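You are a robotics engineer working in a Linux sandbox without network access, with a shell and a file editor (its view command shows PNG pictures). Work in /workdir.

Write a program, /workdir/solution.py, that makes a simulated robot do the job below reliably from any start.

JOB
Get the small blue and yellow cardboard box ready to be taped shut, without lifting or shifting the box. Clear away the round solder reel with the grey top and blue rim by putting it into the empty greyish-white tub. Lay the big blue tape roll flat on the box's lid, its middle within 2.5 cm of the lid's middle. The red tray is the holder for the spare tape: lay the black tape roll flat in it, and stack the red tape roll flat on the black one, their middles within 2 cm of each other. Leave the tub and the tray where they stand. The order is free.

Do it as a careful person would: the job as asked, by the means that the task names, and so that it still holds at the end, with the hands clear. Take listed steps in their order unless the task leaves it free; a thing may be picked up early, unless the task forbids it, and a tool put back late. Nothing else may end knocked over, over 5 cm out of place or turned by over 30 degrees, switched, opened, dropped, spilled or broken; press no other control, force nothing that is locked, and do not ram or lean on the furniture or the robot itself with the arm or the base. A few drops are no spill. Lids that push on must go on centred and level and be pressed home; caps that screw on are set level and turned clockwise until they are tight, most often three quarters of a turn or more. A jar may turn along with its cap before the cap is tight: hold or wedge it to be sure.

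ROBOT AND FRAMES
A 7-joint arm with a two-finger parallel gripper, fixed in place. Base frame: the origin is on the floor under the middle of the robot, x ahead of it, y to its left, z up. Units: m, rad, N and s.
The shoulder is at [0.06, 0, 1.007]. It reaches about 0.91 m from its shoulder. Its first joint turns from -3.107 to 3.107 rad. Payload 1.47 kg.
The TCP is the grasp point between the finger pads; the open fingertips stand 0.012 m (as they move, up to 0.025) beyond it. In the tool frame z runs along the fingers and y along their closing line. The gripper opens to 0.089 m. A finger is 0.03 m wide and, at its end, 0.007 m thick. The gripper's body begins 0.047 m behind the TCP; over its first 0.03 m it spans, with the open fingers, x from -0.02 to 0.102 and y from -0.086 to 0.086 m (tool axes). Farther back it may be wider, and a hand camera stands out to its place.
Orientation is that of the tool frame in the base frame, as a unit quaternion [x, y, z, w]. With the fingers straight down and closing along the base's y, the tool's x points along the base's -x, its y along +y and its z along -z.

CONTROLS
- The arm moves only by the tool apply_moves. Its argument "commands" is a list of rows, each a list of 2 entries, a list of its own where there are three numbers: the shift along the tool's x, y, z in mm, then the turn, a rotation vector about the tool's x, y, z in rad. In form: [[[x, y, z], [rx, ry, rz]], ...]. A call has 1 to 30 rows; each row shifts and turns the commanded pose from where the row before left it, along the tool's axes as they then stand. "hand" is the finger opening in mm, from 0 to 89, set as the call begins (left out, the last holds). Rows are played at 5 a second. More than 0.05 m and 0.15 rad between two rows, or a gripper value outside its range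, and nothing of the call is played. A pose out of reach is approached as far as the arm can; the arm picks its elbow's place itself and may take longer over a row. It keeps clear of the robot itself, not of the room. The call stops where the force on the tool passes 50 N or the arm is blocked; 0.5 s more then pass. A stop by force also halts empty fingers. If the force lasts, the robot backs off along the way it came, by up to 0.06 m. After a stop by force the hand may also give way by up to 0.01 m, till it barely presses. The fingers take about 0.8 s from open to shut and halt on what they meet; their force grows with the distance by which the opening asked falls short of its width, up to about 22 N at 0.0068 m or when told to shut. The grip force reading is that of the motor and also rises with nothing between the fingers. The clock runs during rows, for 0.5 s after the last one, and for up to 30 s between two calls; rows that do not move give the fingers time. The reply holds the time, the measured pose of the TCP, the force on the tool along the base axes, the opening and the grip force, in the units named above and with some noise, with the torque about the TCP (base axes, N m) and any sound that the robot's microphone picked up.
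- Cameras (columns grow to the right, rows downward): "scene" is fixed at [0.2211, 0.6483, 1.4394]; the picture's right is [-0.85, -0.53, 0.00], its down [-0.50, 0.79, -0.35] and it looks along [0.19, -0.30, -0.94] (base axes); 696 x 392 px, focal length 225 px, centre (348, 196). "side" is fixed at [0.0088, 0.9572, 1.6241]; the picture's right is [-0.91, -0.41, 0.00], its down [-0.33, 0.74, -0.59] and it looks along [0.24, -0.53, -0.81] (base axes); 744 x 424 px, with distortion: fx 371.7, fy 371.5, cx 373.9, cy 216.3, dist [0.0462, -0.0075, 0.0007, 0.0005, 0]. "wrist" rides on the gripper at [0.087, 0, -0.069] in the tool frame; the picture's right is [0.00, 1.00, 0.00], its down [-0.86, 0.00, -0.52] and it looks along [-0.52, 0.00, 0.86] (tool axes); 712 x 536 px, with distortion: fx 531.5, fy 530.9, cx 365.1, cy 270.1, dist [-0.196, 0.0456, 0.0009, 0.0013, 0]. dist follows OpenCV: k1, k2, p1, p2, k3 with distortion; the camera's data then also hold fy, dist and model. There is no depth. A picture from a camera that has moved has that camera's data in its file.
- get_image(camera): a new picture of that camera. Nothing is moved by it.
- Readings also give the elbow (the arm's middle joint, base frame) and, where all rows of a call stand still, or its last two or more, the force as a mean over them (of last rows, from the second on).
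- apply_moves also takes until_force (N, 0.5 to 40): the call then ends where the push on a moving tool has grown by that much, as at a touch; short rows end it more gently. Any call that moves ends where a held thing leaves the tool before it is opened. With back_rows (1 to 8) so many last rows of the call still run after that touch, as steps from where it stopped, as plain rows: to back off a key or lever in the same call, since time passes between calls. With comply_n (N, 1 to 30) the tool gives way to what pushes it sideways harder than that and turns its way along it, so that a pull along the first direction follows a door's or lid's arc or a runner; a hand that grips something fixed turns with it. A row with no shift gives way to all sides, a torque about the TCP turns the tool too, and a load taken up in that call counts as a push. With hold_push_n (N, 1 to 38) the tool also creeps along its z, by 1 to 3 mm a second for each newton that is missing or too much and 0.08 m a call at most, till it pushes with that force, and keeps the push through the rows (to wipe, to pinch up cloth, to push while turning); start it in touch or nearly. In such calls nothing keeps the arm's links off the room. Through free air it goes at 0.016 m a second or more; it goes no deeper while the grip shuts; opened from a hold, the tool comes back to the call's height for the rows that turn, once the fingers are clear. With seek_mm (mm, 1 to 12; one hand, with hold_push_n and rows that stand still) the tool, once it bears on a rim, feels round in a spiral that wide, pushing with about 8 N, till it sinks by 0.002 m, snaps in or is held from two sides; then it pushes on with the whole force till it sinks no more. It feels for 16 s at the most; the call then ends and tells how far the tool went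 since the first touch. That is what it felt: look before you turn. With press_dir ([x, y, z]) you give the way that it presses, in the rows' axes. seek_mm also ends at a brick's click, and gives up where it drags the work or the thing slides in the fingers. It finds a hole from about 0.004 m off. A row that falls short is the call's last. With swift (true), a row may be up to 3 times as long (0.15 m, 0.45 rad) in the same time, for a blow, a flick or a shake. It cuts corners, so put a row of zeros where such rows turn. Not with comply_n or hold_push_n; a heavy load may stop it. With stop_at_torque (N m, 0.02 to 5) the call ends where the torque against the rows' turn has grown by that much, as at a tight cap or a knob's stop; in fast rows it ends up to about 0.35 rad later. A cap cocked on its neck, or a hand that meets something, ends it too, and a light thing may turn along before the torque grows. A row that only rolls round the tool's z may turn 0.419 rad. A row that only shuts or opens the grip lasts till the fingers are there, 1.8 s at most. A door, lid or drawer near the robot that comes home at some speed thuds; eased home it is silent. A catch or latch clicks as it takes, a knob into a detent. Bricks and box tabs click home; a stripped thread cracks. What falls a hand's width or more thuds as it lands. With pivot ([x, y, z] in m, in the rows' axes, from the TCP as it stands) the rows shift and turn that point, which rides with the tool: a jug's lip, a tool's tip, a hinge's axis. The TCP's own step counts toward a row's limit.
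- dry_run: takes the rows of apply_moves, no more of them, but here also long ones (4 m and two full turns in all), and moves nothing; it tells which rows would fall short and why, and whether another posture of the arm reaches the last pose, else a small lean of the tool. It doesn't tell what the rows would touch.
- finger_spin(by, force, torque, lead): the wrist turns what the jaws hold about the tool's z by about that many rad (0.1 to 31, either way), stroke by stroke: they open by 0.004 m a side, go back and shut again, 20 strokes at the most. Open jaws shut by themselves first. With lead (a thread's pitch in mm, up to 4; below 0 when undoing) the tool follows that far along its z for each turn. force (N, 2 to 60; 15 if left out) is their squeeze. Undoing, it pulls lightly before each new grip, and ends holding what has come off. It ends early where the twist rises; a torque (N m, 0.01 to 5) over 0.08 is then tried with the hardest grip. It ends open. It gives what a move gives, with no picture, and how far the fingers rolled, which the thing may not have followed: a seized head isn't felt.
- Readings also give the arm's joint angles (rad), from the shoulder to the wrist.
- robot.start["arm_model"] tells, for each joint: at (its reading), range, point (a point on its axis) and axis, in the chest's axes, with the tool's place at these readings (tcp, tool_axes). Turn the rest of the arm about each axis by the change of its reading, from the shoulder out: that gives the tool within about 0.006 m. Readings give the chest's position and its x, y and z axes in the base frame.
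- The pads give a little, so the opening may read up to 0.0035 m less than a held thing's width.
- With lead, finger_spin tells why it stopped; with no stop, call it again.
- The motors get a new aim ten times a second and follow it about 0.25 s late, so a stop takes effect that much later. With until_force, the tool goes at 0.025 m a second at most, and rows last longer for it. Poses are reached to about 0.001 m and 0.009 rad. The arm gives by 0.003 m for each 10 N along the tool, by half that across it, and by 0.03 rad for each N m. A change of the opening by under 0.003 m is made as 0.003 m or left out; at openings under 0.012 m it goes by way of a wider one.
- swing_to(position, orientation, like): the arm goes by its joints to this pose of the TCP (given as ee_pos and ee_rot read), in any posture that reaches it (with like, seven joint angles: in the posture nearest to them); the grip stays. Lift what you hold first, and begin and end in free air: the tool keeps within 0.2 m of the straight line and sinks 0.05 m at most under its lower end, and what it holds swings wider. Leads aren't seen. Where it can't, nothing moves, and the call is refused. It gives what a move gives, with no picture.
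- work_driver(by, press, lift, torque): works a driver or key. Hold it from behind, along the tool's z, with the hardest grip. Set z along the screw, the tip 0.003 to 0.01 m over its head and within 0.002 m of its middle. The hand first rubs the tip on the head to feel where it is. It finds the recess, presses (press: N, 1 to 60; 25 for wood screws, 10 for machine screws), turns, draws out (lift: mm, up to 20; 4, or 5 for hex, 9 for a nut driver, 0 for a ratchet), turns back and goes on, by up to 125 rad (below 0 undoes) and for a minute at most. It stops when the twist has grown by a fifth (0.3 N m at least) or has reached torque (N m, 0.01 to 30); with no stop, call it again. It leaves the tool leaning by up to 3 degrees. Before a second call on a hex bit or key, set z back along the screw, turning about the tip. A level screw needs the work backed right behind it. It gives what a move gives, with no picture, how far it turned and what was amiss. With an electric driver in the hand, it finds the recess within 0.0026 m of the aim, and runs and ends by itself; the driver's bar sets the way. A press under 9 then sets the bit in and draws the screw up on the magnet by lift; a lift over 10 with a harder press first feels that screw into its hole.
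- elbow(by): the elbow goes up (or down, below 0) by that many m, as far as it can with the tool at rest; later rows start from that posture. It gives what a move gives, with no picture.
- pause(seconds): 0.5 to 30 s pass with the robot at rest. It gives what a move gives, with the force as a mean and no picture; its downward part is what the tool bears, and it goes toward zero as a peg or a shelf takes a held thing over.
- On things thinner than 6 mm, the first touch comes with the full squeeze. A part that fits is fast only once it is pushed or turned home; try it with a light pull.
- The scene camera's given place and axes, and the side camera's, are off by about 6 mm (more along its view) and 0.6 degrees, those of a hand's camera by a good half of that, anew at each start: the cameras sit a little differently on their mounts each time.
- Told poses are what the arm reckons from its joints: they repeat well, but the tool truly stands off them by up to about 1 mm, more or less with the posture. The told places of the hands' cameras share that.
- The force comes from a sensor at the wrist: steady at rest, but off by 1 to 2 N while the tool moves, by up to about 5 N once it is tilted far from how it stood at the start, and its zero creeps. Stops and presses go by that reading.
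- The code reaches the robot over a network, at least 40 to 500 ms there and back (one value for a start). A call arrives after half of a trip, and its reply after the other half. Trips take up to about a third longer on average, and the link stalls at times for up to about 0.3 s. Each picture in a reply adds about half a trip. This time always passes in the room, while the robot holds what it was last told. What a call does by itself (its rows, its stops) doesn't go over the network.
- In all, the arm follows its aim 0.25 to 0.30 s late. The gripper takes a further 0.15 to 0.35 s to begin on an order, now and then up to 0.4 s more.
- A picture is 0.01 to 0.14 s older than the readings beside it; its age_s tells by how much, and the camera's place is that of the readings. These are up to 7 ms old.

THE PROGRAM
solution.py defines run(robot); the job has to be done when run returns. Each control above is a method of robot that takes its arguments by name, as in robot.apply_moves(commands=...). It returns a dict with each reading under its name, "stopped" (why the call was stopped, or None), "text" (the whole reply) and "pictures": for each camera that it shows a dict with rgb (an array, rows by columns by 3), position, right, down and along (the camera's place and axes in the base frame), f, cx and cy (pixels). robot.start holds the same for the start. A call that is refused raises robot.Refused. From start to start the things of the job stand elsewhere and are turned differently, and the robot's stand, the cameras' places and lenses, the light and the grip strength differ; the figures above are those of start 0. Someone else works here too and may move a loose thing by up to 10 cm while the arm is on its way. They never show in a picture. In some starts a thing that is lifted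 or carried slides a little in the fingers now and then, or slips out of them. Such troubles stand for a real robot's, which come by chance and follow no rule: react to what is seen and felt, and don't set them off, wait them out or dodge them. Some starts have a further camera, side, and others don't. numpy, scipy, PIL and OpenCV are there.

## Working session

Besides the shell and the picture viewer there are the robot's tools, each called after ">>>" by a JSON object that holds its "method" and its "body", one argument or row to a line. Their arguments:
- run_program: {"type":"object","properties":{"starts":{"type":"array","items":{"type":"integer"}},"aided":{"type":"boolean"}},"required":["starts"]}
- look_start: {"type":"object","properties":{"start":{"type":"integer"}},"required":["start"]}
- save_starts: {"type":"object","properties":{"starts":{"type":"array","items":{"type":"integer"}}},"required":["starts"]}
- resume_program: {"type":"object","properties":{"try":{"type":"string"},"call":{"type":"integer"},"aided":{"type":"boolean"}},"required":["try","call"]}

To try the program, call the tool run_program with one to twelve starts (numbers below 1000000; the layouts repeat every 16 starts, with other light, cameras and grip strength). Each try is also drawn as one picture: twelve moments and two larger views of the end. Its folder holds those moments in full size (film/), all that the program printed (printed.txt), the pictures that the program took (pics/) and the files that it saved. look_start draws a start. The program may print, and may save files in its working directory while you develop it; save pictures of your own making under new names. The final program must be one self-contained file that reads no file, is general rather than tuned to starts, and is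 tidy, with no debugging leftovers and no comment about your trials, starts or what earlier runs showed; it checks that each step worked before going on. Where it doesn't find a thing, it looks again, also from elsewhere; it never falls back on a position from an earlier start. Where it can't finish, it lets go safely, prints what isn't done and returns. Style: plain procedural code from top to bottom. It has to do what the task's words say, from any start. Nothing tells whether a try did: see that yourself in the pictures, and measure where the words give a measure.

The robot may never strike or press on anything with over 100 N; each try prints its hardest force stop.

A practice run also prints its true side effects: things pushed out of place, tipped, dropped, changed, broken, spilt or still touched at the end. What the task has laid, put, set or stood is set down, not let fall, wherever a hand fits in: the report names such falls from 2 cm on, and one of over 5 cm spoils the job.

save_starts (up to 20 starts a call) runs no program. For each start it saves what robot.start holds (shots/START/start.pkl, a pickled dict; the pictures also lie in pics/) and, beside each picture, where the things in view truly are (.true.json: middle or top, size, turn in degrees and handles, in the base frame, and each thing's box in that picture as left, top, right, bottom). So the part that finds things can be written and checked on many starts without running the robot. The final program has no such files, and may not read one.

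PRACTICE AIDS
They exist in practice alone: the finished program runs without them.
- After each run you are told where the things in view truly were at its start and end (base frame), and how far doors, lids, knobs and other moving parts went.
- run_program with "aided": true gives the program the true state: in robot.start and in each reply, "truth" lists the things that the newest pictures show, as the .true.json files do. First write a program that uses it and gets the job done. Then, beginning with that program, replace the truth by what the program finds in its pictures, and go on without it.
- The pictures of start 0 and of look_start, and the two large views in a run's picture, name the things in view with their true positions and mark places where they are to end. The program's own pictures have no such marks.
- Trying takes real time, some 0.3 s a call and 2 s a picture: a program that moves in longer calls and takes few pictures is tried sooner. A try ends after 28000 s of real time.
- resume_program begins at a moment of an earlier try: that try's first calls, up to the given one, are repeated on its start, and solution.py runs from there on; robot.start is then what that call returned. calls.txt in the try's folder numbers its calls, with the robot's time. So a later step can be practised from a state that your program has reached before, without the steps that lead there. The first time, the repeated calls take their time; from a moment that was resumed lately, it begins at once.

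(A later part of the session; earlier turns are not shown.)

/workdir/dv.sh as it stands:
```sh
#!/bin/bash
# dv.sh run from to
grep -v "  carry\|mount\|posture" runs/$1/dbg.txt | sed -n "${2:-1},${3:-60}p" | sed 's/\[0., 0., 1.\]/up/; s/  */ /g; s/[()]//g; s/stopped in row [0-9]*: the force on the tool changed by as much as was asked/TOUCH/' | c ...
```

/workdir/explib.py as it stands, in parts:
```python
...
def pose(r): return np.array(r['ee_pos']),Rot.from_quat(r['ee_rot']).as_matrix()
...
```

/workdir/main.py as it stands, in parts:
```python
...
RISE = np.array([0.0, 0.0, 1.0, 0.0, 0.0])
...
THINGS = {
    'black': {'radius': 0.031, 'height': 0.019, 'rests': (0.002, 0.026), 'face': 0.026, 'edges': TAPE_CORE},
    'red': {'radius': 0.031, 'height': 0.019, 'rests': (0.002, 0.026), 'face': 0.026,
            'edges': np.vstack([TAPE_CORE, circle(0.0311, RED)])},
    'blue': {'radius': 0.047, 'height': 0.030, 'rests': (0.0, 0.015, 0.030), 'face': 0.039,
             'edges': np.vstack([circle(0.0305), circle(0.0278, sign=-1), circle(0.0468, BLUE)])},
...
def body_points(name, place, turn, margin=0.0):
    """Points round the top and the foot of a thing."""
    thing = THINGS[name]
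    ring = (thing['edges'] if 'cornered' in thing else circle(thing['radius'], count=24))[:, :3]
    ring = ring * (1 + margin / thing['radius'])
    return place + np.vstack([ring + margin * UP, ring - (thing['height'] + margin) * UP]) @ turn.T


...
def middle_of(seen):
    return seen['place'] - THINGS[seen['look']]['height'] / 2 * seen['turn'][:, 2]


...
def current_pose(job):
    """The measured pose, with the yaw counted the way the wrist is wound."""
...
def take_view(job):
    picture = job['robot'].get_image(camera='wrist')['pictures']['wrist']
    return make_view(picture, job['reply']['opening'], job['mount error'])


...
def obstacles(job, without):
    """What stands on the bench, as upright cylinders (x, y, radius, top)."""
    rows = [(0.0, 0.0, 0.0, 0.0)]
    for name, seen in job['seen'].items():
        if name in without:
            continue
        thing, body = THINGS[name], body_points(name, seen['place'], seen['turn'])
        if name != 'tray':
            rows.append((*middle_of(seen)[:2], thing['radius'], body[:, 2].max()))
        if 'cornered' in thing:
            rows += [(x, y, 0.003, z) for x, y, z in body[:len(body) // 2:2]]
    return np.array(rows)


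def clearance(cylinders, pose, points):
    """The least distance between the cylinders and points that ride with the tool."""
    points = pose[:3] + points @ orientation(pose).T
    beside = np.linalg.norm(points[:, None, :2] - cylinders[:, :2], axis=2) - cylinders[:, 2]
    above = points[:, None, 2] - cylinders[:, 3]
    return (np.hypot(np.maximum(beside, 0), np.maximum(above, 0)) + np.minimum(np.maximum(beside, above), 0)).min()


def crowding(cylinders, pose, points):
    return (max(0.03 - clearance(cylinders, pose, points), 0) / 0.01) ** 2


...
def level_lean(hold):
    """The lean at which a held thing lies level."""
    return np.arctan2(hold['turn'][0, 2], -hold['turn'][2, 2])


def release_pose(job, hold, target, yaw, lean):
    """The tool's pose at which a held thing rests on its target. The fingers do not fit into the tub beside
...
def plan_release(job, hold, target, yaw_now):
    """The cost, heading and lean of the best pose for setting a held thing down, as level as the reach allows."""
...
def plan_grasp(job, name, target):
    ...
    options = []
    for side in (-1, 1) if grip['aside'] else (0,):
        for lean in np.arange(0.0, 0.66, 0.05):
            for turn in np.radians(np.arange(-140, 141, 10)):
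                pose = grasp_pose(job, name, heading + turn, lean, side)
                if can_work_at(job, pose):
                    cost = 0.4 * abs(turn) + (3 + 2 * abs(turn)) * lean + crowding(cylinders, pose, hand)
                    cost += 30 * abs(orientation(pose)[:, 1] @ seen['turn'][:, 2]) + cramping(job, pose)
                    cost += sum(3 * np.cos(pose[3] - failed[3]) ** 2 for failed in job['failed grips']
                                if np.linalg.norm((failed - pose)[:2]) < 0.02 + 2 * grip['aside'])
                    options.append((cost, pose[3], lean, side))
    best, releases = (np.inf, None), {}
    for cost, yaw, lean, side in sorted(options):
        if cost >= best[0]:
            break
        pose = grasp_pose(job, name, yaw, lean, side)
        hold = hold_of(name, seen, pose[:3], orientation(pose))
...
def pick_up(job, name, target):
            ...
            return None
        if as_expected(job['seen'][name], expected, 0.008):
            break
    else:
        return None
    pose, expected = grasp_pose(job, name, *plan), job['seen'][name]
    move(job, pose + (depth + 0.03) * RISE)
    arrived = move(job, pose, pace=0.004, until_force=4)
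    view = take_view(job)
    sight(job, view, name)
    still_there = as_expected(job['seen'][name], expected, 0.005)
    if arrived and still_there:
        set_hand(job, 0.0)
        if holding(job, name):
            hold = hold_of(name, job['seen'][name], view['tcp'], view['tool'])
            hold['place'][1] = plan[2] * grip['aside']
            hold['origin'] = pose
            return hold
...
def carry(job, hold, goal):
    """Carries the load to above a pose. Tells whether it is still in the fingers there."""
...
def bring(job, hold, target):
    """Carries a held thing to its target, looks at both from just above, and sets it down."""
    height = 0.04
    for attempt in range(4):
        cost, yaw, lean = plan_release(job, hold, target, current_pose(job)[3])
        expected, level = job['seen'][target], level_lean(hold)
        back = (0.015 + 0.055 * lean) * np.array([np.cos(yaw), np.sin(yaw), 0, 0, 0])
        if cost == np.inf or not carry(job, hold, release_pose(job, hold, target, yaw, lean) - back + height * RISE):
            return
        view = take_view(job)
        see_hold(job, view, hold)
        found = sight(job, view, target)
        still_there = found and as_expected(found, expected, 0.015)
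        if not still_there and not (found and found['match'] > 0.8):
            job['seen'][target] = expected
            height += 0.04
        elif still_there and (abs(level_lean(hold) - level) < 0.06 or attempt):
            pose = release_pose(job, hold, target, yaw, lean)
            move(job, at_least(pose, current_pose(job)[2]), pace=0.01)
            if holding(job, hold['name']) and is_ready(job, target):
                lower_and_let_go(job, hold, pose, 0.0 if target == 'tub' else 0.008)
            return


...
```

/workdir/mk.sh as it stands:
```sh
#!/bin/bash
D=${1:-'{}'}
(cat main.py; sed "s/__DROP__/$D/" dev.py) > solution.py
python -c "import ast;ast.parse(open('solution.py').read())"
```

```bash
cd /workdir && ./dv.sh 018_start59 4 52; echo; ./dv.sh 018_start56 18 32
```

```text
[19 49.1] sight black: 'blac', [0.6035, 0.4402, 0.738 ], up, 1.0, 1.0
[26 64.9] The black tape slipped out of the fingers.
[26 64.9] at [0.292 0.352 0.833 1.246 0.102] 0.0
[30 70.7] sight black: 'blac', [0.3381, 0.2893, 0.7388], up, 1.0, 1.0
[30 70.7] plan black: [-0.24 0. 0. ] clear 0.031
[35 80.5] sight black: 'blac', [0.3366, 0.2894, 0.7383], up, 1.0, 1.0
[38 85.3] sight black: 'blac', [0.3364, 0.2894, 0.7385], up, 1.0, 1.0
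[43 95.2] hold black: [ 0.0003 -0.0002 0.0066] [-0. 0. -1.] 1.0, 1.0 0.0609
[43 95.2] sight tray: 'tray', [0.236 , 0.3647, 0.7366], up, 1.0, 0.57
[46 102.3] lowered [-0.3 0.5 0.8] [-0.2, -0.1, 0.2] 0.0609 TOUCH
[52 111.5] sight black: 'blac', [0.2362, 0.3656, 0.7424], up, 1.0, 1.0
[52 111.5] plan red: [0.11 0.05 0. ] clear 0.025
[57 120.4] sight red: 'red', [0.4278, 0.3834, 0.7378], up, 0.98, 1.0
[60 125.5] sight red: None
[62 132.7] grip failed True 1 0.0801 None
[67 140.4] sight red: 'red', [0.3726, 0.433 , 0.7376], up, 0.99, 1.0
[67 140.4] plan red: [3.04 0. 0. ] clear 0.024
[72 152.4] sight red: 'red', [0.3737, 0.4334, 0.7379], up, 0.99, 1.0
[75 157.5] sight red: 'red', [0.3742, 0.4334, 0.7382], up, 0.96, 1.0
[81 170.8] The red tape slipped out of the fingers.
[81 170.8] at [0.27 0.375 0.802 1.666 0.004] 0.0
[85 177.4] sight red: 'red', [0.3099, 0.4099, 0.7488], [0.27, 0.25, 0.93], 0.91, 1.0
[85 177.4] plan red: [0.67 0. 0. ] clear 0.002
[90 187.9] sight red: 'red', [0.3093, 0.4098, 0.7473], [0.27, 0.25, 0.93], 1.0, 1.0
[93 193.2] sight red: 'red', [0.309 , 0.4094, 0.7472], [0.27, 0.25, 0.93], 0.97, 1.0
[93 193.2] grip failed False 1 0.0801 TOUCH
[98 200.9] sight red: 'red', [0.3101, 0.4094, 0.7472], [0.27, 0.25, 0.93], 0.98, 1.0
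[98 200.9] plan red: [0.67 0. 0. ] clear 0.002
[103 208.9] sight red: 'red', [0.3091, 0.4095, 0.7471], [0.27, 0.25, 0.93], 1.0, 1.0
[106 214.1] sight red: 'red', [0.309 , 0.4091, 0.7472], [0.27, 0.25, 0.93], 0.96, 1.0
[106 214.1] grip failed False 1 0.0801 TOUCH
[111 221.6] sight red: 'red', [0.3103, 0.4094, 0.7472], [0.27, 0.25, 0.93], 1.0, 1.0
[111 221.6] plan red: [0.67 0. 0. ] clear 0.002
[116 229.6] sight red: 'red', [0.3093, 0.4097, 0.7472], [0.27, 0.25, 0.93], 1.0, 1.0
[119 234.9] sight red: 'red', [0.3087, 0.4092, 0.7471], [0.27, 0.25, 0.93], 0.97, 1.0
[119 234.9] grip failed False 1 0.0801 TOUCH
[124 242.8] sight red: 'red', [0.3102, 0.4094, 0.7471], [0.27, 0.25, 0.93], 0.98, 1.0
[124 242.8] plan reel: [1.33 0.35 0. ] clear 0.019
[129 250.4] sight reel: 'reel', [0.2813, 0.4944, 0.7731], up, 0.98, 1.0
[132 255.1] sight reel: 'reel', [0.2813, 0.4944, 0.7729], up, 0.95, 1.0
[137 264.8] hold reel: [ 0.0032 -0.0002 0.0142] [ 0.35 0. -0.94] 0.9, 0.81 0.0563
[137 264.8] sight tub: 'tub', [0.0505, 0.7783, 0.7793], up, 0.97, 0.72
[140 272.2] lowered [0.4 0.1 0.3] [-0.3, -0.3, -1.2] 0.0563 None
[146 280.2] sight reel: 'reel', [0.05 , 0.7779, 0.7466], up, 0.82, 1.0
[146 280.2] plan blue: [1.56 0. 1. ] clear 0.052
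[151 289.1] sight blue: 'blue', [0.0655, 0.5856, 0.7498], up, 0.99, 0.9
[154 294.6] sight blue: 'blue', [0.0655, 0.5859, 0.7496], up, 0.97, 0.61
[159 303.5] hold blue: [-0. 0.0346 0.0045] [ 0. -0. -1.] 0.93, 0.56 0.0234
[159 303.5] sight box: 'box', [0.2811, 0.4942, 0.7482], up, 1.0, 0.5

[61 106.3] sight black: 'blac', [0.3852, 0.2447, 0.7429], up, 1.0, 0.64
[64 112.7] lowered [ 0.4 0.1 -0. ] [-0.4, 0.1, 0.5] 0.0612 TOUCH
[70 120.5] sight red: 'red', [0.3861, 0.2441, 0.7615], up, 0.9, 1.0
[70 120.5] plan reel: [0.96 0. 0. ] clear 0.022
[75 126.8] sight reel: 'reel', [0.3531, 0.4235, 0.774 ], up, 0.94, 1.0
[78 130.7] sight reel: 'reel', [0.3532, 0.4233, 0.7742], up, 0.88, 1.0
[82 135.5] !! stopped in row 1: the held thing left the tool; the commande [-0.4, -0.1, 0.5] 0.0452 []
[82 135.5] The solder reel slipped out of the fingers.
[82 135.5] at [ 0.352 0.423 0.804 0.965 -0.003] 0.0452
[86 140.7] sight reel: 'reel', [0.3531, 0.4247, 0.7741], up, 0.93, 1.0
[86 140.7] plan reel: [0.97 0. 0. ] clear 0.024
[91 147.0] sight reel: 'reel', [0.3529, 0.4247, 0.7744], up, 0.93, 1.0
[94 151.0] sight reel: 'reel', [0.3529, 0.4246, 0.7739], up, 0.87, 1.0
[99 159.0] hold reel: [-0.0002 0. 0.0149] [ 0. 0.01 -1. ] 0.9, 0.8 0.056
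[99 159.0] sight tub: 'tub', [0.1415, 0.6353, 0.7803], up, 0.95, 0.68
```

```bash
cd /workdir && ./dv.sh 018_start59 53 80; ls runs/018_start59/pics | head -60 | tr '\n' ' '; sed -n 88,94p runs/018_start59/joints.txt; cat mm.py
```

```text
[162 310.8] lowered [-0.7 0.4 1. ] [-0.1, 0.2, 0.5] 0.0234 TOUCH
[168 320.2] sight blue: 'blue', [0.2802, 0.4938, 0.7794], up, 0.93, 1.0
[170 322.7] sight black: 'blac', [0.2363, 0.3653, 0.7421], up, 1.0, 1.0
[170 322.7] plan red: [2.24 0. 0. ] clear 0.004
[175 332.4] sight red: 'red', [0.31 , 0.4093, 0.747 ], [0.27, 0.25, 0.93], 0.92, 1.0
[178 337.9] sight red: None
[183 350.1] hold red: [-0.0003 0.0031 0.0049] [ 0.01 0.35 -0.94] 0.93, 0.84 0.0626
[183 350.1] sight black: 'blac', [0.2351, 0.3653, 0.7425], up, 1.0, 0.73
[186 357.5] lowered [-0.2 -0.6 -0.6] [0.1, 0.2, 0.3] 0.0626 TOUCH
[192 366.4] sight red: 'red', [0.2318, 0.3655, 0.7611], up, 0.9, 1.0
[194 371.1] sight reel: 'reel', [0.0501, 0.778 , 0.7467], up, 0.83, 1.0
[196 375.1] sight blue: 'blue', [0.2801, 0.4939, 0.7794], up, 0.93, 1.0
[198 377.9] sight red: 'red', [0.2315, 0.3653, 0.7608], up, 0.93, 1.0
[200 382.6] sight reel: 'reel', [0.0501, 0.7777, 0.7466], up, 0.84, 1.0
[202 386.7] sight blue: 'blue', [0.2799, 0.4938, 0.7793], up, 0.94, 1.0
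[204 389.5] Done: black tape into the tray
[204 389.5] Done: red tape onto the black tape
[204 389.5] Done: solder reel into the tub
[204 389.5] Done: blue roll onto the box
000_scene.json 000_scene.png 000_side.json 000_side.png 000_wrist.json 000_wrist.png 004_wrist.json 004_wrist.png 006_wrist.json 006_wrist.png 009_wrist.json 009_wrist.png 011_wrist.json 011_wrist.png 014_wrist.json 014_wrist.png 020_wrist.json 020_wrist.png 024_wrist.json 024_wrist.png 039_wrist.json 039_wrist.png 045_wrist.json 045_wrist.png 049_wrist.json 049_wrist.png 056_wrist.json 056_wrist.png 067_wrist.json 067_wrist.png 074_wrist.json 074_wrist.png 077_wrist.json 077_wrist.png 086_wrist.json 086_wrist.png 092_wrist.json 092_wrist.png 096_wrist.json 096_wrist.png 108_wrist.json 108_wrist.png 114_wrist.json 114_wrist.png 117_wrist.json 117_wrist.png 123_wrist.json 123_wrist.png 128_wrist.json 128_wrist.png 132_wrist.json 132_wrist.png 138_wrist.json 138_wrist.png 143_wrist.json 143_wrist.png 147_wrist.json 147_wrist.png 152_wrist.json 152_wrist.png 88 [0.68, 0.23, 0.35, 2.2, -0.12, 0.73, 0.44] [0.31, 0.41, 0.83, 0.67, 0.0]
89 [0.68, 0.23, 0.36, 2.2, -0.12, 0.73, 0.44] [0.31, 0.41, 0.83, 0.67, 0.0]
90 [] 
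91 [0.69, 0.29, 0.35, 2.2, -0.15, 0.68, 0.45] [0.31, 0.41, 0.81, 0.68, -0.0]
92 [0.71, 0.39, 0.31, 2.22, -0.21, 0.56, 0.5] [0.31, 0.41, 0.76, 0.68, 0.0]
93 [] 
94 [0.65, 0.08, 0.39, 2.1, -0.04, 0.96, 0.38] [0.31, 0.41, 0.92, 0.68, 0.0]
import sys,cv2,numpy as np
ims=[]
for a in sys.argv[1:]:
    r,n=a.split(':')
    im=cv2.imread(f'runs/{r}/pics/{int(n):03d}_wrist.png'); cv2.putText(im,a,(5,25),0,0.8,(0,255,255),2); ims.append(im)
c=2 if len(ims)<=4 else 3
while len(ims)%c: ims.append(ims[0]*0)
M=np.vstack([np.hstack(ims[i:i+c]) for i in range(0,len(ims),c)])
s=min(1,1500/M.shape[1]); cv2.imwrite('tmp/mm.png',cv2.resize(M,None,fx=s,fy=s,interpolation=cv2.INTER_AREA))
```

```bash
cd /workdir && python mm.py 018_start59:108 018_start59:117
```

```text
(no output)
```

View /workdir/tmp/mm.png

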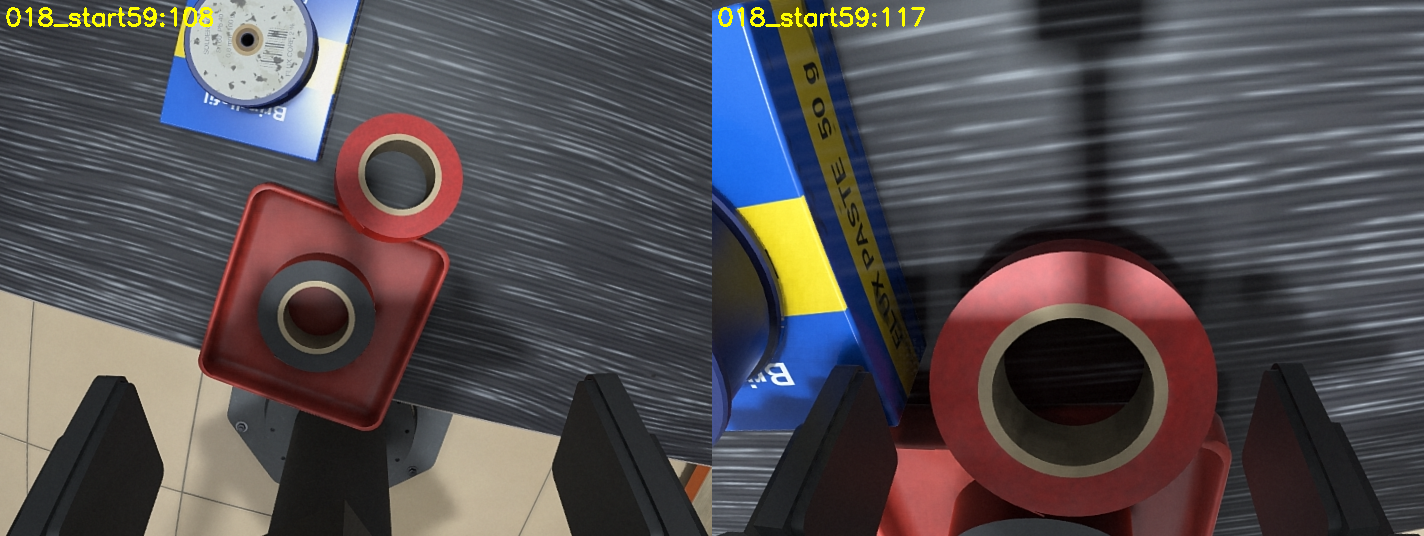

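```bash
cd /workdir && python - <<'E'
s=open('main.py').read()
s=s.replace('''        thing, body = THINGS[name], body_points(name, seen['place'], seen['turn'])
        if name != 'tray':
            rows.append((*middle_of(seen)[:2], thing['radius'], body[:, 2].max()))
        if 'cornered' in thing:
            rows += [(x, y, 0.003, z) for x, y, z in body[:len(body) // 2:2]]
''','''        middle, body = middle_of(seen), body_points(name, seen['place'], seen['turn'])
        rim = body[:len(body) // 2:2] if 'cornered' in THINGS[name] else []
        rows += [(x, y, 0.003, z) for x, y, z in rim]
        if name != 'tray':
            rows.append((*middle[:2], THINGS[name]['radius'], body[:, 2].max()))
            rows += [(*(0.75 * point + 0.25 * middle)[:2], 0.011, point[2]) for point in rim[::2]]
''')
s=s.replace('''    return (max(0.03 - clearance(cylinders, pose, points), 0) / 0.01) ** 2
''','''    """A cost for coming near the cylinders, and a steep one for touching them."""
    gap = clearance(cylinders, pose, points)
    return (max(0.03 - gap, 0) / 0.01) ** 2 + 3000 * max(-gap, 0)
''')
s=s.replace("sum(3 * np.cos(pose[3] - failed[3]) ** 2","sum(8 * np.cos(pose[3] - failed[3]) ** 2")
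open('main.py','w').write(s)
E
./mk.sh "{'black':(-0.10,-0.03),'red':(-0.10,-0.04),'reel':(0.03,0.09),'blue':(-0.10,-0.03)}"
```

```text
(no output)
```

>>> {"method": "run_program", "body": {
  "starts": [59,61,62,63,64,48],
  "aided": true
}}

```text
start 59: the program ran to its end; ended at 389 s after 201 calls; force stops 0; side effects: red tape tipped; picture: runs/019_start59/film.png
truly, at the start (base frame, m): solder reel middle [0.283, 0.495, 0.762], turned 135.0 degrees; white parts tub middle [0.052, 0.779, 0.75], turned 117.0 degrees; blue tape roll middle [0.067, 0.586, 0.735], turned -1.0 degrees; flux paste box middle [0.283, 0.495, 0.735], turned 135.0 degrees; insulating tape middle [0.605, 0.441, 0.729], turned 58.0 degrees; red parts tray top [0.238, 0.365, 0.724], turned 129.0 degrees; insulating tape middle [0.43, 0.383, 0.729], turned 15.0 degrees; red parts tray middle [0.238, 0.365, 0.729], turned 129.0 degrees; lid middle [0.445, 0.523, 0.863], turned -45.0 degrees; lid middle [0.495, 0.474, 0.863], turned -45.0 degrees; alcohol bottle middle [0.445, 0.523, 0.794], turned -45.0 degrees; distilled water bottle middle [0.495, 0.474, 0.794], turned -45.0 degrees; glass dish middle [0.387, 0.578, 0.737], turned 135.0 degrees; board scrubbing brush middle [0.245, 0.677, 0.728], turned 135.0 degrees
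truly, at the end (base frame, m): solder reel middle [0.056, 0.779, 0.736], turned 101.0 degrees; white parts tub middle [0.052, 0.779, 0.75], turned 117.0 degrees; blue tape roll middle [0.285, 0.493, 0.765], turned 55.0 degrees; flux paste box middle [0.286, 0.493, 0.735], turned 135.0 degrees; insulating tape middle [0.236, 0.366, 0.733], turned 180.0 degrees; red parts tray top [0.236, 0.365, 0.724], turned 130.0 degrees; insulating tape middle [0.235, 0.366, 0.752], turned -54.0 degrees; lid middle [0.445, 0.523, 0.863], turned -45.0 degrees; lid middle [0.495, 0.474, 0.863], turned -45.0 degrees; alcohol bottle middle [0.445, 0.523, 0.794], turned -45.0 degrees; glass dish middle [0.387, 0.578, 0.737], turned 135.0 degrees; red parts tray middle [0.236, 0.365, 0.729], turned 130.0 degrees; distilled water bottle middle [0.495, 0.474, 0.794], turned -45.0 degrees; board scrubbing brush middle [0.245, 0.677, 0.728], turned 135.0 degrees; scorched short fuse middle [0.281, 0.715, 0.725], turned 143.0 degrees; smoky plastic pot middle [0.491, 0.68, 0.745], turned 135.0 degrees
truly, parts that move: wire clip jaw turns from 0 (shut) to 26 (open) degrees: -0 at the start, -0 to -0 on the way, -0 at the end
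The black tape slipped out of the fingers.
The red tape slipped out of the fingers.
The solder reel slipped out of the fingers.
The blue roll slipped out of the fingers.
The blue roll slipped out of the fingers.

start 61: the program ran to its end; ended at 271 s after 180 calls; force stops 0; side effects: red tape tipped; picture: runs/019_start61/film.png
truly, at the start (base frame, m): solder reel middle [0.354, 0.566, 0.762], turned 135.0 degrees; white parts tub middle [0.041, 0.766, 0.75], turned -114.0 degrees; blue tape roll middle [0.228, 0.518, 0.735], turned -75.0 degrees; flux paste box middle [0.354, 0.566, 0.735], turned 135.0 degrees; insulating tape middle [0.636, 0.481, 0.729], turned 178.0 degrees; red parts tray top [0.4, 0.383, 0.724], turned 2.0 degrees; insulating tape middle [0.543, 0.334, 0.729], turned 21.0 degrees; red parts tray middle [0.4, 0.383, 0.729], turned 2.0 degrees; lid middle [0.566, 0.544, 0.863], turned -45.0 degrees; lid middle [0.516, 0.594, 0.863], turned -45.0 degrees; distilled water bottle middle [0.566, 0.544, 0.794], turned -45.0 degrees; alcohol bottle middle [0.516, 0.594, 0.794], turned -45.0 degrees; disc thermostat middle [0.728, 0.368, 0.729], turned 135.0 degrees; new short pink fuse middle [0.746, 0.385, 0.727], turned 135.0 degrees; grey AA cell middle [0.767, 0.317, 0.731], turned 135.0 degrees; glass dish middle [0.458, 0.648, 0.737], turned 135.0 degrees
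truly, at the end (base frame, m): solder reel middle [0.04, 0.766, 0.736], turned 165.0 degrees; white parts tub middle [0.041, 0.767, 0.75], turned -114.0 degrees; blue tape roll middle [0.353, 0.565, 0.765], turned -42.0 degrees; flux paste box middle [0.353, 0.566, 0.735], turned 135.0 degrees; insulating tape middle [0.4, 0.381, 0.733], turned -7.0 degrees; red parts tray top [0.4, 0.381, 0.724], turned 1.0 degrees; insulating tape middle [0.4, 0.38, 0.752], turned 90.0 degrees; lid middle [0.516, 0.594, 0.863], turned -45.0 degrees; lid middle [0.566, 0.544, 0.863], turned -45.0 degrees; alcohol bottle middle [0.516, 0.594, 0.794], turned -45.0 degrees; glass dish middle [0.458, 0.648, 0.737], turned 135.0 degrees; distilled water bottle middle [0.566, 0.544, 0.794], turned -45.0 degrees; board scrubbing brush middle [0.316, 0.747, 0.728], turned 135.0 degrees; red parts tray middle [0.4, 0.381, 0.729], turned 1.0 degrees; smoky plastic pot middle [0.562, 0.75, 0.745], turned 135.0 degrees; transistor packet middle [0.608, 0.665, 0.728], turned 135.0 degrees
truly, parts that move: wire clip jaw turns from 0 (shut) to 26 (open) degrees: -0 at the start, -0 to -0 on the way, -0 at the end
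The black tape slipped out of the fingers.
The red tape slipped out of the fingers.
The solder reel slipped out of the fingers.
The blue roll slipped out of the fingers.

start 62: the program ran to its end; ended at 606 s after 253 calls; force stops 0; side effects: red tape tipped; solder reel on the floor; picture: runs/019_start62/film.png
truly, at the start (base frame, m): solder reel middle [0.354, 0.495, 0.762], turned 135.0 degrees; white parts tub middle [0.044, 0.723, 0.75], turned -171.0 degrees; blue tape roll middle [0.205, 0.467, 0.735], turned -42.0 degrees; flux paste box middle [0.354, 0.495, 0.735], turned 135.0 degrees; insulating tape middle [0.618, 0.375, 0.729], turned 52.0 degrees; red parts tray top [0.395, 0.351, 0.724], turned -132.0 degrees; insulating tape middle [0.552, 0.229, 0.729], turned 34.0 degrees; lid middle [0.566, 0.474, 0.863], turned -45.0 degrees; lid middle [0.516, 0.523, 0.863], turned -45.0 degrees; red parts tray middle [0.395, 0.351, 0.729], turned -132.0 degrees; distilled water bottle middle [0.566, 0.474, 0.794], turned -45.0 degrees; alcohol bottle middle [0.516, 0.523, 0.794], turned -45.0 degrees; disc thermostat middle [0.728, 0.297, 0.729], turned 135.0 degrees; glass dish middle [0.458, 0.578, 0.737], turned 135.0 degrees; new short pink fuse middle [0.746, 0.315, 0.727], turned 135.0 degrees; grey AA cell middle [0.767, 0.247, 0.731], turned 135.0 degrees
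truly, at the end (base frame, m): solder reel middle [-0.181, 0.521, 0.012], turned 150.0 degrees; white parts tub middle [0.044, 0.723, 0.75], turned -171.0 degrees; blue tape roll middle [0.354, 0.494, 0.765], turned -25.0 degrees; flux paste box middle [0.354, 0.495, 0.735], turned 135.0 degrees; insulating tape middle [0.395, 0.35, 0.733], turned -60.0 degrees; red parts tray top [0.395, 0.351, 0.724], turned -132.0 degrees; insulating tape middle [0.394, 0.349, 0.752], turned 100.0 degrees; lid middle [0.516, 0.523, 0.863], turned -45.0 degrees; lid middle [0.566, 0.474, 0.863], turned -45.0 degrees; alcohol bottle middle [0.516, 0.523, 0.794], turned -45.0 degrees; glass dish middle [0.458, 0.578, 0.737], turned 135.0 degrees; distilled water bottle middle [0.566, 0.474, 0.794], turned -45.0 degrees; red parts tray middle [0.395, 0.351, 0.729], turned -132.0 degrees; board scrubbing brush middle [0.316, 0.677, 0.728], turned 135.0 degrees; smoky plastic pot middle [0.562, 0.68, 0.745], turned 135.0 degrees; transistor packet middle [0.608, 0.594, 0.728], turned 135.0 degrees
The black tape slipped out of the fingers.
The red tape slipped out of the fingers.
The solder reel slipped out of the fingers.
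The solder reel slipped out of the fingers.
The blue roll slipped out of the fingers.
NOT done: solder reel

start 63: the program ran to its end; ended at 265 s after 157 calls; force stops 0; side effects: insulating tape was let fall 4 cm into its place; picture: runs/019_start63/film.png
truly, at the start (base frame, m): solder reel middle [0.424, 0.495, 0.762], turned 135.0 degrees; white parts tub middle [0.21, 0.711, 0.75], turned 107.0 degrees; blue tape roll middle [0.241, 0.524, 0.735], turned 153.0 degrees; flux paste box middle [0.424, 0.495, 0.735], turned 135.0 degrees; insulating tape middle [0.713, 0.422, 0.729], turned 144.0 degrees; red parts tray top [0.479, 0.356, 0.724], turned 36.0 degrees; insulating tape middle [0.655, 0.066, 0.729], turned 156.0 degrees; red parts tray middle [0.479, 0.356, 0.729], turned 36.0 degrees; lid middle [0.587, 0.523, 0.863], turned -45.0 degrees; lid middle [0.636, 0.474, 0.863], turned -45.0 degrees; alcohol bottle middle [0.587, 0.523, 0.794], turned -45.0 degrees
truly, at the end (base frame, m): solder reel middle [0.212, 0.71, 0.736], turned 74.0 degrees; white parts tub middle [0.21, 0.711, 0.75], turned 107.0 degrees; blue tape roll middle [0.424, 0.496, 0.765], turned 50.0 degrees; flux paste box middle [0.425, 0.495, 0.735], turned 135.0 degrees; insulating tape middle [0.506, 0.345, 0.733], turned 130.0 degrees; red parts tray top [0.481, 0.356, 0.724], turned 36.0 degrees; insulating tape middle [0.506, 0.345, 0.752], turned -101.0 degrees; lid middle [0.587, 0.523, 0.863], turned -45.0 degrees; lid middle [0.636, 0.474, 0.863], turned -45.0 degrees; alcohol bottle middle [0.587, 0.523, 0.794], turned -45.0 degrees; glass dish middle [0.528, 0.578, 0.737], turned 135.0 degrees; distilled water bottle middle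 [0.636, 0.474, 0.794], turned -45.0 degrees; red parts tray middle [0.481, 0.356, 0.729], turned 36.0 degrees; board scrubbing brush middle [0.387, 0.677, 0.728], turned 135.0 degrees; smoky plastic pot middle [0.633, 0.68, 0.745], turned 135.0 degrees; transistor packet middle [0.679, 0.594, 0.728], turned 135.0 degrees
truly, parts that move: wire clip jaw turns from 0 (shut) to 26 (open) degrees: -0 at the start, -0 to -0 on the way, -0 at the end
The black tape slipped out of the fingers.
The red tape slipped out of the fingers.
The solder reel slipped out of the fingers.
The blue roll slipped out of the fingers.

start 64: the program ran to its end; ended at 295 s after 179 calls; force stops 0; side effects: none; picture: runs/019_start64/film.png
truly, at the start (base frame, m): solder reel middle [0.424, 0.495, 0.762], turned 135.0 degrees; white parts tub middle [0.169, 0.8, 0.75], turned 77.0 degrees; blue tape roll middle [0.207, 0.52, 0.735], turned 48.0 degrees; flux paste box middle [0.424, 0.495, 0.735], turned 135.0 degrees; insulating tape middle [0.609, 0.118, 0.729], turned 82.0 degrees; red parts tray top [0.494, 0.316, 0.724], turned 102.0 degrees; insulating tape middle [0.701, 0.176, 0.729], turned 105.0 degrees; red parts tray middle [0.494, 0.316, 0.729], turned 102.0 degrees
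truly, at the end (base frame, m): solder reel middle [0.169, 0.807, 0.736], turned 81.0 degrees; white parts tub middle [0.169, 0.801, 0.75], turned 77.0 degrees; blue tape roll middle [0.429, 0.502, 0.765], turned 83.0 degrees; flux paste box middle [0.431, 0.503, 0.735], turned 135.0 degrees; insulating tape middle [0.494, 0.317, 0.733], turned 35.0 degrees; red parts tray top [0.494, 0.316, 0.724], turned 102.0 degrees; insulating tape middle [0.493, 0.316, 0.752], turned 168.0 degrees; lid middle [0.587, 0.523, 0.863], turned -45.0 degrees; lid middle [0.636, 0.474, 0.863], turned -45.0 degrees; alcohol bottle middle [0.587, 0.523, 0.794], turned -45.0 degrees; glass dish middle [0.528, 0.578, 0.737], turned 135.0 degrees; distilled water bottle middle [0.636, 0.474, 0.794], turned -45.0 degrees; board scrubbing brush middle [0.387, 0.677, 0.728], turned 135.0 degrees; red parts tray middle [0.494, 0.316, 0.729], turned 102.0 degrees; scorched short fuse middle [0.422, 0.715, 0.725], turned 143.0 degrees; smoky plastic pot middle [0.633, 0.68, 0.745], turned 135.0 degrees
truly, parts that move: wire clip jaw turns from 0 (shut) to 26 (open) degrees: -0 at the start, -0 to -0 on the way, -0 at the end
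The black tape slipped out of the fingers.
The red tape slipped out of the fingers.
The solder reel slipped out of the fingers.
The blue roll slipped out of the fingers.

start 48: the program ran to its end; ended at 290 s after 185 calls; force stops 0; side effects: red tape tipped; picture: runs/019_start48/film.png
truly, at the start (base frame, m): solder reel middle [0.424, 0.495, 0.762], turned 135.0 degrees; white parts tub middle [0.169, 0.8, 0.75], turned 77.0 degrees; blue tape roll middle [0.207, 0.52, 0.735], turned 48.0 degrees; flux paste box middle [0.424, 0.495, 0.735], turned 135.0 degrees; insulating tape middle [0.609, 0.118, 0.729], turned 82.0 degrees; red parts tray top [0.494, 0.316, 0.724], turned 102.0 degrees; insulating tape middle [0.701, 0.176, 0.729], turned 105.0 degrees
truly, at the end (base frame, m): solder reel middle [0.169, 0.8, 0.736], turned 99.0 degrees; white parts tub middle [0.169, 0.8, 0.75], turned 77.0 degrees; blue tape roll middle [0.425, 0.496, 0.765], turned -67.0 degrees; flux paste box middle [0.425, 0.495, 0.735], turned 135.0 degrees; insulating tape middle [0.495, 0.317, 0.733], turned 28.0 degrees; red parts tray top [0.494, 0.316, 0.724], turned 102.0 degrees; insulating tape middle [0.494, 0.319, 0.752], turned 11.0 degrees; lid middle [0.587, 0.523, 0.863], turned -45.0 degrees; lid middle [0.636, 0.474, 0.863], turned -45.0 degrees; alcohol bottle middle [0.587, 0.523, 0.794], turned -45.0 degrees; glass dish middle [0.528, 0.578, 0.737], turned 135.0 degrees; distilled water bottle middle [0.636, 0.474, 0.794], turned -45.0 degrees; board scrubbing brush middle [0.387, 0.677, 0.728], turned 135.0 degrees; red parts tray middle [0.494, 0.316, 0.729], turned 102.0 degrees; scorched short fuse middle [0.422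, 0.715, 0.725], turned 143.0 degrees; smoky plastic pot middle [0.633, 0.68, 0.745], turned 135.0 degrees
truly, parts that move: wire clip jaw turns from 0 (shut) to 26 (open) degrees: -0 at the start, -0 to -0 on the way, -0 at the end
The black tape slipped out of the fingers.
The red tape slipped out of the fingers.
The solder reel slipped out of the fingers.
The blue roll slipped out of the fingers.
```

```bash
cd /workdir && grep -n "reel" runs/019_start62/dbg.txt | head -3; sed -n '/plan reel/,$p' runs/019_start62/dbg.txt | grep -v posture | head -32 | cut -c1-150; echo; sed -n '/plan blue/,$p' runs/019_start59/dbg.txt | grep -v posture | head -24 | cut -c1-150
```

```text
1:[10 17.7] mount [-0.0025  0.0003  0.0093] bench 0.721 {'black': [0.618, 0.371, 0.74], 'red': [0.551, 0.227, 0.74], 'blue': [0.207, 0.466, 0.755], 'reel': [0.354, 0.492, 0.775], 'tub': [0.046, 0.72, 0.781], 'box': [0.354, 0.492, 0.746], 'tray': [0.396, 0.349, 0.74], 'red-capped bottle': [0.516, 0.519, 0.873], 'blue-capped bottle': [0.565, 0.471, 0.872]}
46:[105 182.6]   plan reel: [1.03 0.1  0.  ] clear 0.023
47:[110 188.3]   sight reel: ('reel', ([0.3528, 0.4931, 0.7743]), ([0., 0., 1.]), 0.93, 1.0)
[105 182.6]   plan reel: [1.03 0.1  0.  ] clear 0.023
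[110 188.3]   sight reel: ('reel', ([0.3528, 0.4931, 0.7743]), ([0., 0., 1.]), 0.93, 1.0)
[113 192.3]   sight reel: ('reel', ([0.3524, 0.4936, 0.7744]), ([0., 0., 1.]), 0.88, 1.0)
[115 195.3]   carry [0.352 0.492 0.804 1.03  0.098]
[116 196.3]   carry [0.046 0.697 0.845 1.59  0.098]
[119 201.2] The solder reel slipped out of the fingers.
[119 201.2]   at [0.321 0.512 0.808 1.089 0.1  ] 0.0
[123 206.9]   sight reel: ('reel', ([0.3247, 0.5109, 0.7743]), ([0., 0., 1.]), 0.93, 1.0)
[123 206.9]   plan reel: [1.09 0.1  0.  ] clear 0.022
[128 213.8]   sight reel: ('reel', ([0.3245, 0.5108, 0.7743]), ([0., 0., 1.]), 0.94, 1.0)
[131 217.7]   sight reel: ('reel', ([0.3244, 0.5113, 0.7743]), ([0., 0., 1.]), 0.89, 1.0)
[133 220.9]   carry [0.323 0.509 0.803 1.091 0.1  ]
[134 221.9]   carry [0.046 0.696 0.845 1.59  0.1  ]
[135 225.7] !! stopped in row 15: the held thing left the tool; the command [-0.4, 0.2, -0.2] 0.0009 ['heard: thud']
[135 225.7] The solder reel slipped out of the fingers.
[135 225.7]   at [0.063 0.686 0.842 1.557 0.098] 0.0009
[139 230.7]   sight reel: None
[141 239.7]   sight reel: None
[174 350.3]   plan blue: [ 1.27  0.   -1.  ] clear 0.031
[179 390.8]   sight blue: ('blue', ([0.2053, 0.4652, 0.7501]), ([0., 0., 1.]), 0.99, 0.9)
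[182 395.2]   sight blue: ('blue', ([0.2048, 0.4658, 0.75  ]), ([0., 0., 1.]), 0.93, 0.55)
[184 398.4]   carry [0.239 0.455 0.797 1.265 0.002]
[185 399.8]   carry [0.375 0.461 0.821 1.033 0.001]
[188 404.5] The blue roll slipped out of the fingers.
[188 404.5]   at [0.337 0.459 0.814 1.106 0.002] 0.0
[192 409.7]   sight blue: ('blue', ([0.2918, 0.4694, 0.7703]), ([-0.47, -0.2 ,  0.86]), 0.85, 1.0)
[192 409.7]   plan blue: [ 0.41  0.45 -1.  ] clear 0.009
[197 423.8]   sight blue: ('blue', ([0.292 , 0.4694, 0.7694]), ([-0.46, -0.18,  0.87]), 0.88, 0.81)
[200 434.9]   sight blue: ('blue', ([0.2913, 0.4704, 0.7693]), ([-0.46, -0.19,  0.87]), 0.86, 0.62)
[202 443.7]   carry [0.303 0.437 0.818 0.412 0.446]
[203 445.1]   carry [ 0.378  0.464  0.823  1.031 -0.073]
[205 447.8]   hold blue: [-0.0015 -0.0345  0.005 ] [-0.06  0.01 -1.  ] (0.87, 0.53) 0.0235

[137 256.2]   plan blue: [ 1.56  0.   -1.  ] clear 0.058
[142 264.9]   sight blue: ('blue', ([0.0655, 0.5849, 0.7495]), ([0., 0., 1.]), 0.98, 0.92)
[145 270.3]   sight blue: ('blue', ([0.0659, 0.5853, 0.7496]), ([0., 0., 1.]), 0.94, 0.6)
[147 274.3]   carry [ 0.1    0.584  0.796  1.559 -0.   ]
[148 275.9]   carry [ 0.307  0.466  0.821  1.15  -0.001]
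[151 282.3] The blue roll slipped out of the fingers.
[151 282.3]   at [0.246 0.502 0.814 1.277 0.001] 0.0
[155 288.1]   sight blue: ('blue', ([0.2094, 0.5157, 0.767 ]), ([-0.39,  0.21,  0.9 ]), 0.98, 1.0)
[155 288.1]   plan blue: [ 2.69  0.   -1.  ] clear 0.006
[160 304.0]   sight blue: ('blue', ([0.2095, 0.5152, 0.767 ]), ([-0.39,  0.21,  0.9 ]), 0.98, 0.97)
[163 310.6]   sight blue: ('blue', ([0.2104, 0.5154, 0.767 ]), ([-0.39,  0.21,  0.9 ]), 0.97, 0.65)
[165 314.6]   carry [ 0.231  0.544  0.816  2.679 -0.003]
[166 316.1]   carry [0.295 0.437 0.82  1.15  0.459]
[167 316.9] !! stopped in row 1: the held thing left the tool; the commande [0.0, 0.0, 0.1] 0.0 []
[167 316.9] The blue roll slipped out of the fingers.
[167 316.9]   at [ 0.232  0.544  0.817  2.679 -0.001] 0.0
[171 325.1]   sight blue: ('blue', ([0.2145, 0.5027, 0.7674]), ([-0.44,  0.12,  0.89]), 0.96, 1.0)
[171 325.1]   plan blue: [-0.3   0.55  1.  ] clear 0.01
[176 341.8]   sight blue: ('blue', ([0.2146, 0.5022, 0.7675]), ([-0.44,  0.12,  0.89]), 0.97, 0.76)
[179 348.3]   sight blue: ('blue', ([0.2145, 0.5032, 0.7675]), ([-0.44,  0.12,  0.89]), 0.94, 0.64)
[181 352.3]   carry [ 0.22   0.538  0.814 -0.298  0.549]
[182 353.8]   carry [0.243 0.486 0.823 1.143 0.075]
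[184 358.4]   hold blue: [0.0014 0.0343 0.0036] [ 0.08 -0.01 -1.  ] (0.97, 0.55) 0.0241
[184 358.4]   sight box: ('box', ([0.2837, 0.493 , 0.7486]), ([0., 0., 1.]), 0.91, 0.56)
```

```bash
cd /workdir && grep -A2 "left the tool" runs/*/dbg.txt | grep "slipped\|  at" | cut -c1-120
```

```text
runs/015_start72/dbg.txt-[39 72.5] The black tape slipped out of the fingers.
runs/015_start72/dbg.txt-[39 72.5]   at [0.436 0.328 0.79  1.415 0.153] 0.0348
runs/018_start56/dbg.txt-[82 135.5] The solder reel slipped out of the fingers.
runs/018_start56/dbg.txt-[82 135.5]   at [ 0.352  0.423  0.804  0.965 -0.003] 0.0452
runs/019_start59/dbg.txt-[167 316.9] The blue roll slipped out of the fingers.
runs/019_start59/dbg.txt-[167 316.9]   at [ 0.232  0.544  0.817  2.679 -0.001] 0.0
runs/019_start62/dbg.txt-[135 225.7] The solder reel slipped out of the fingers.
runs/019_start62/dbg.txt-[135 225.7]   at [0.063 0.686 0.842 1.557 0.098] 0.0009
```

```bash
cd /workdir && cp main.py tmp/main_v4.py && python - <<'E'
s=open('main.py').read()
old=s[s.index("    height = 0.04\n    for attempt"):s.index("        view = take_view(job)\n        see_hold")]
new='''    height, short = (0.04, 0.015) if target == 'tub' else (0.023, 0.025)
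    for attempt in range(4):
        cost, yaw, lean = plan_release(job, hold, target, current_pose(job)[3])
        expected, level = job['seen'][target], level_lean(hold)
        back = (short + 0.055 * lean) * np.array([np.cos(yaw), np.sin(yaw), 0, 0, 0])
        if cost == np.inf or not carry(job, hold, release_pose(job, hold, target, yaw, lean) - back + height * RISE):
            return
'''
s=s.replace(old,new)
open('main.py','w').write(s)
E
./mk.sh "{'red':(-0.10,-0.03),'blue':(-0.10,-0.03)}"
```

```text
(no output)
```

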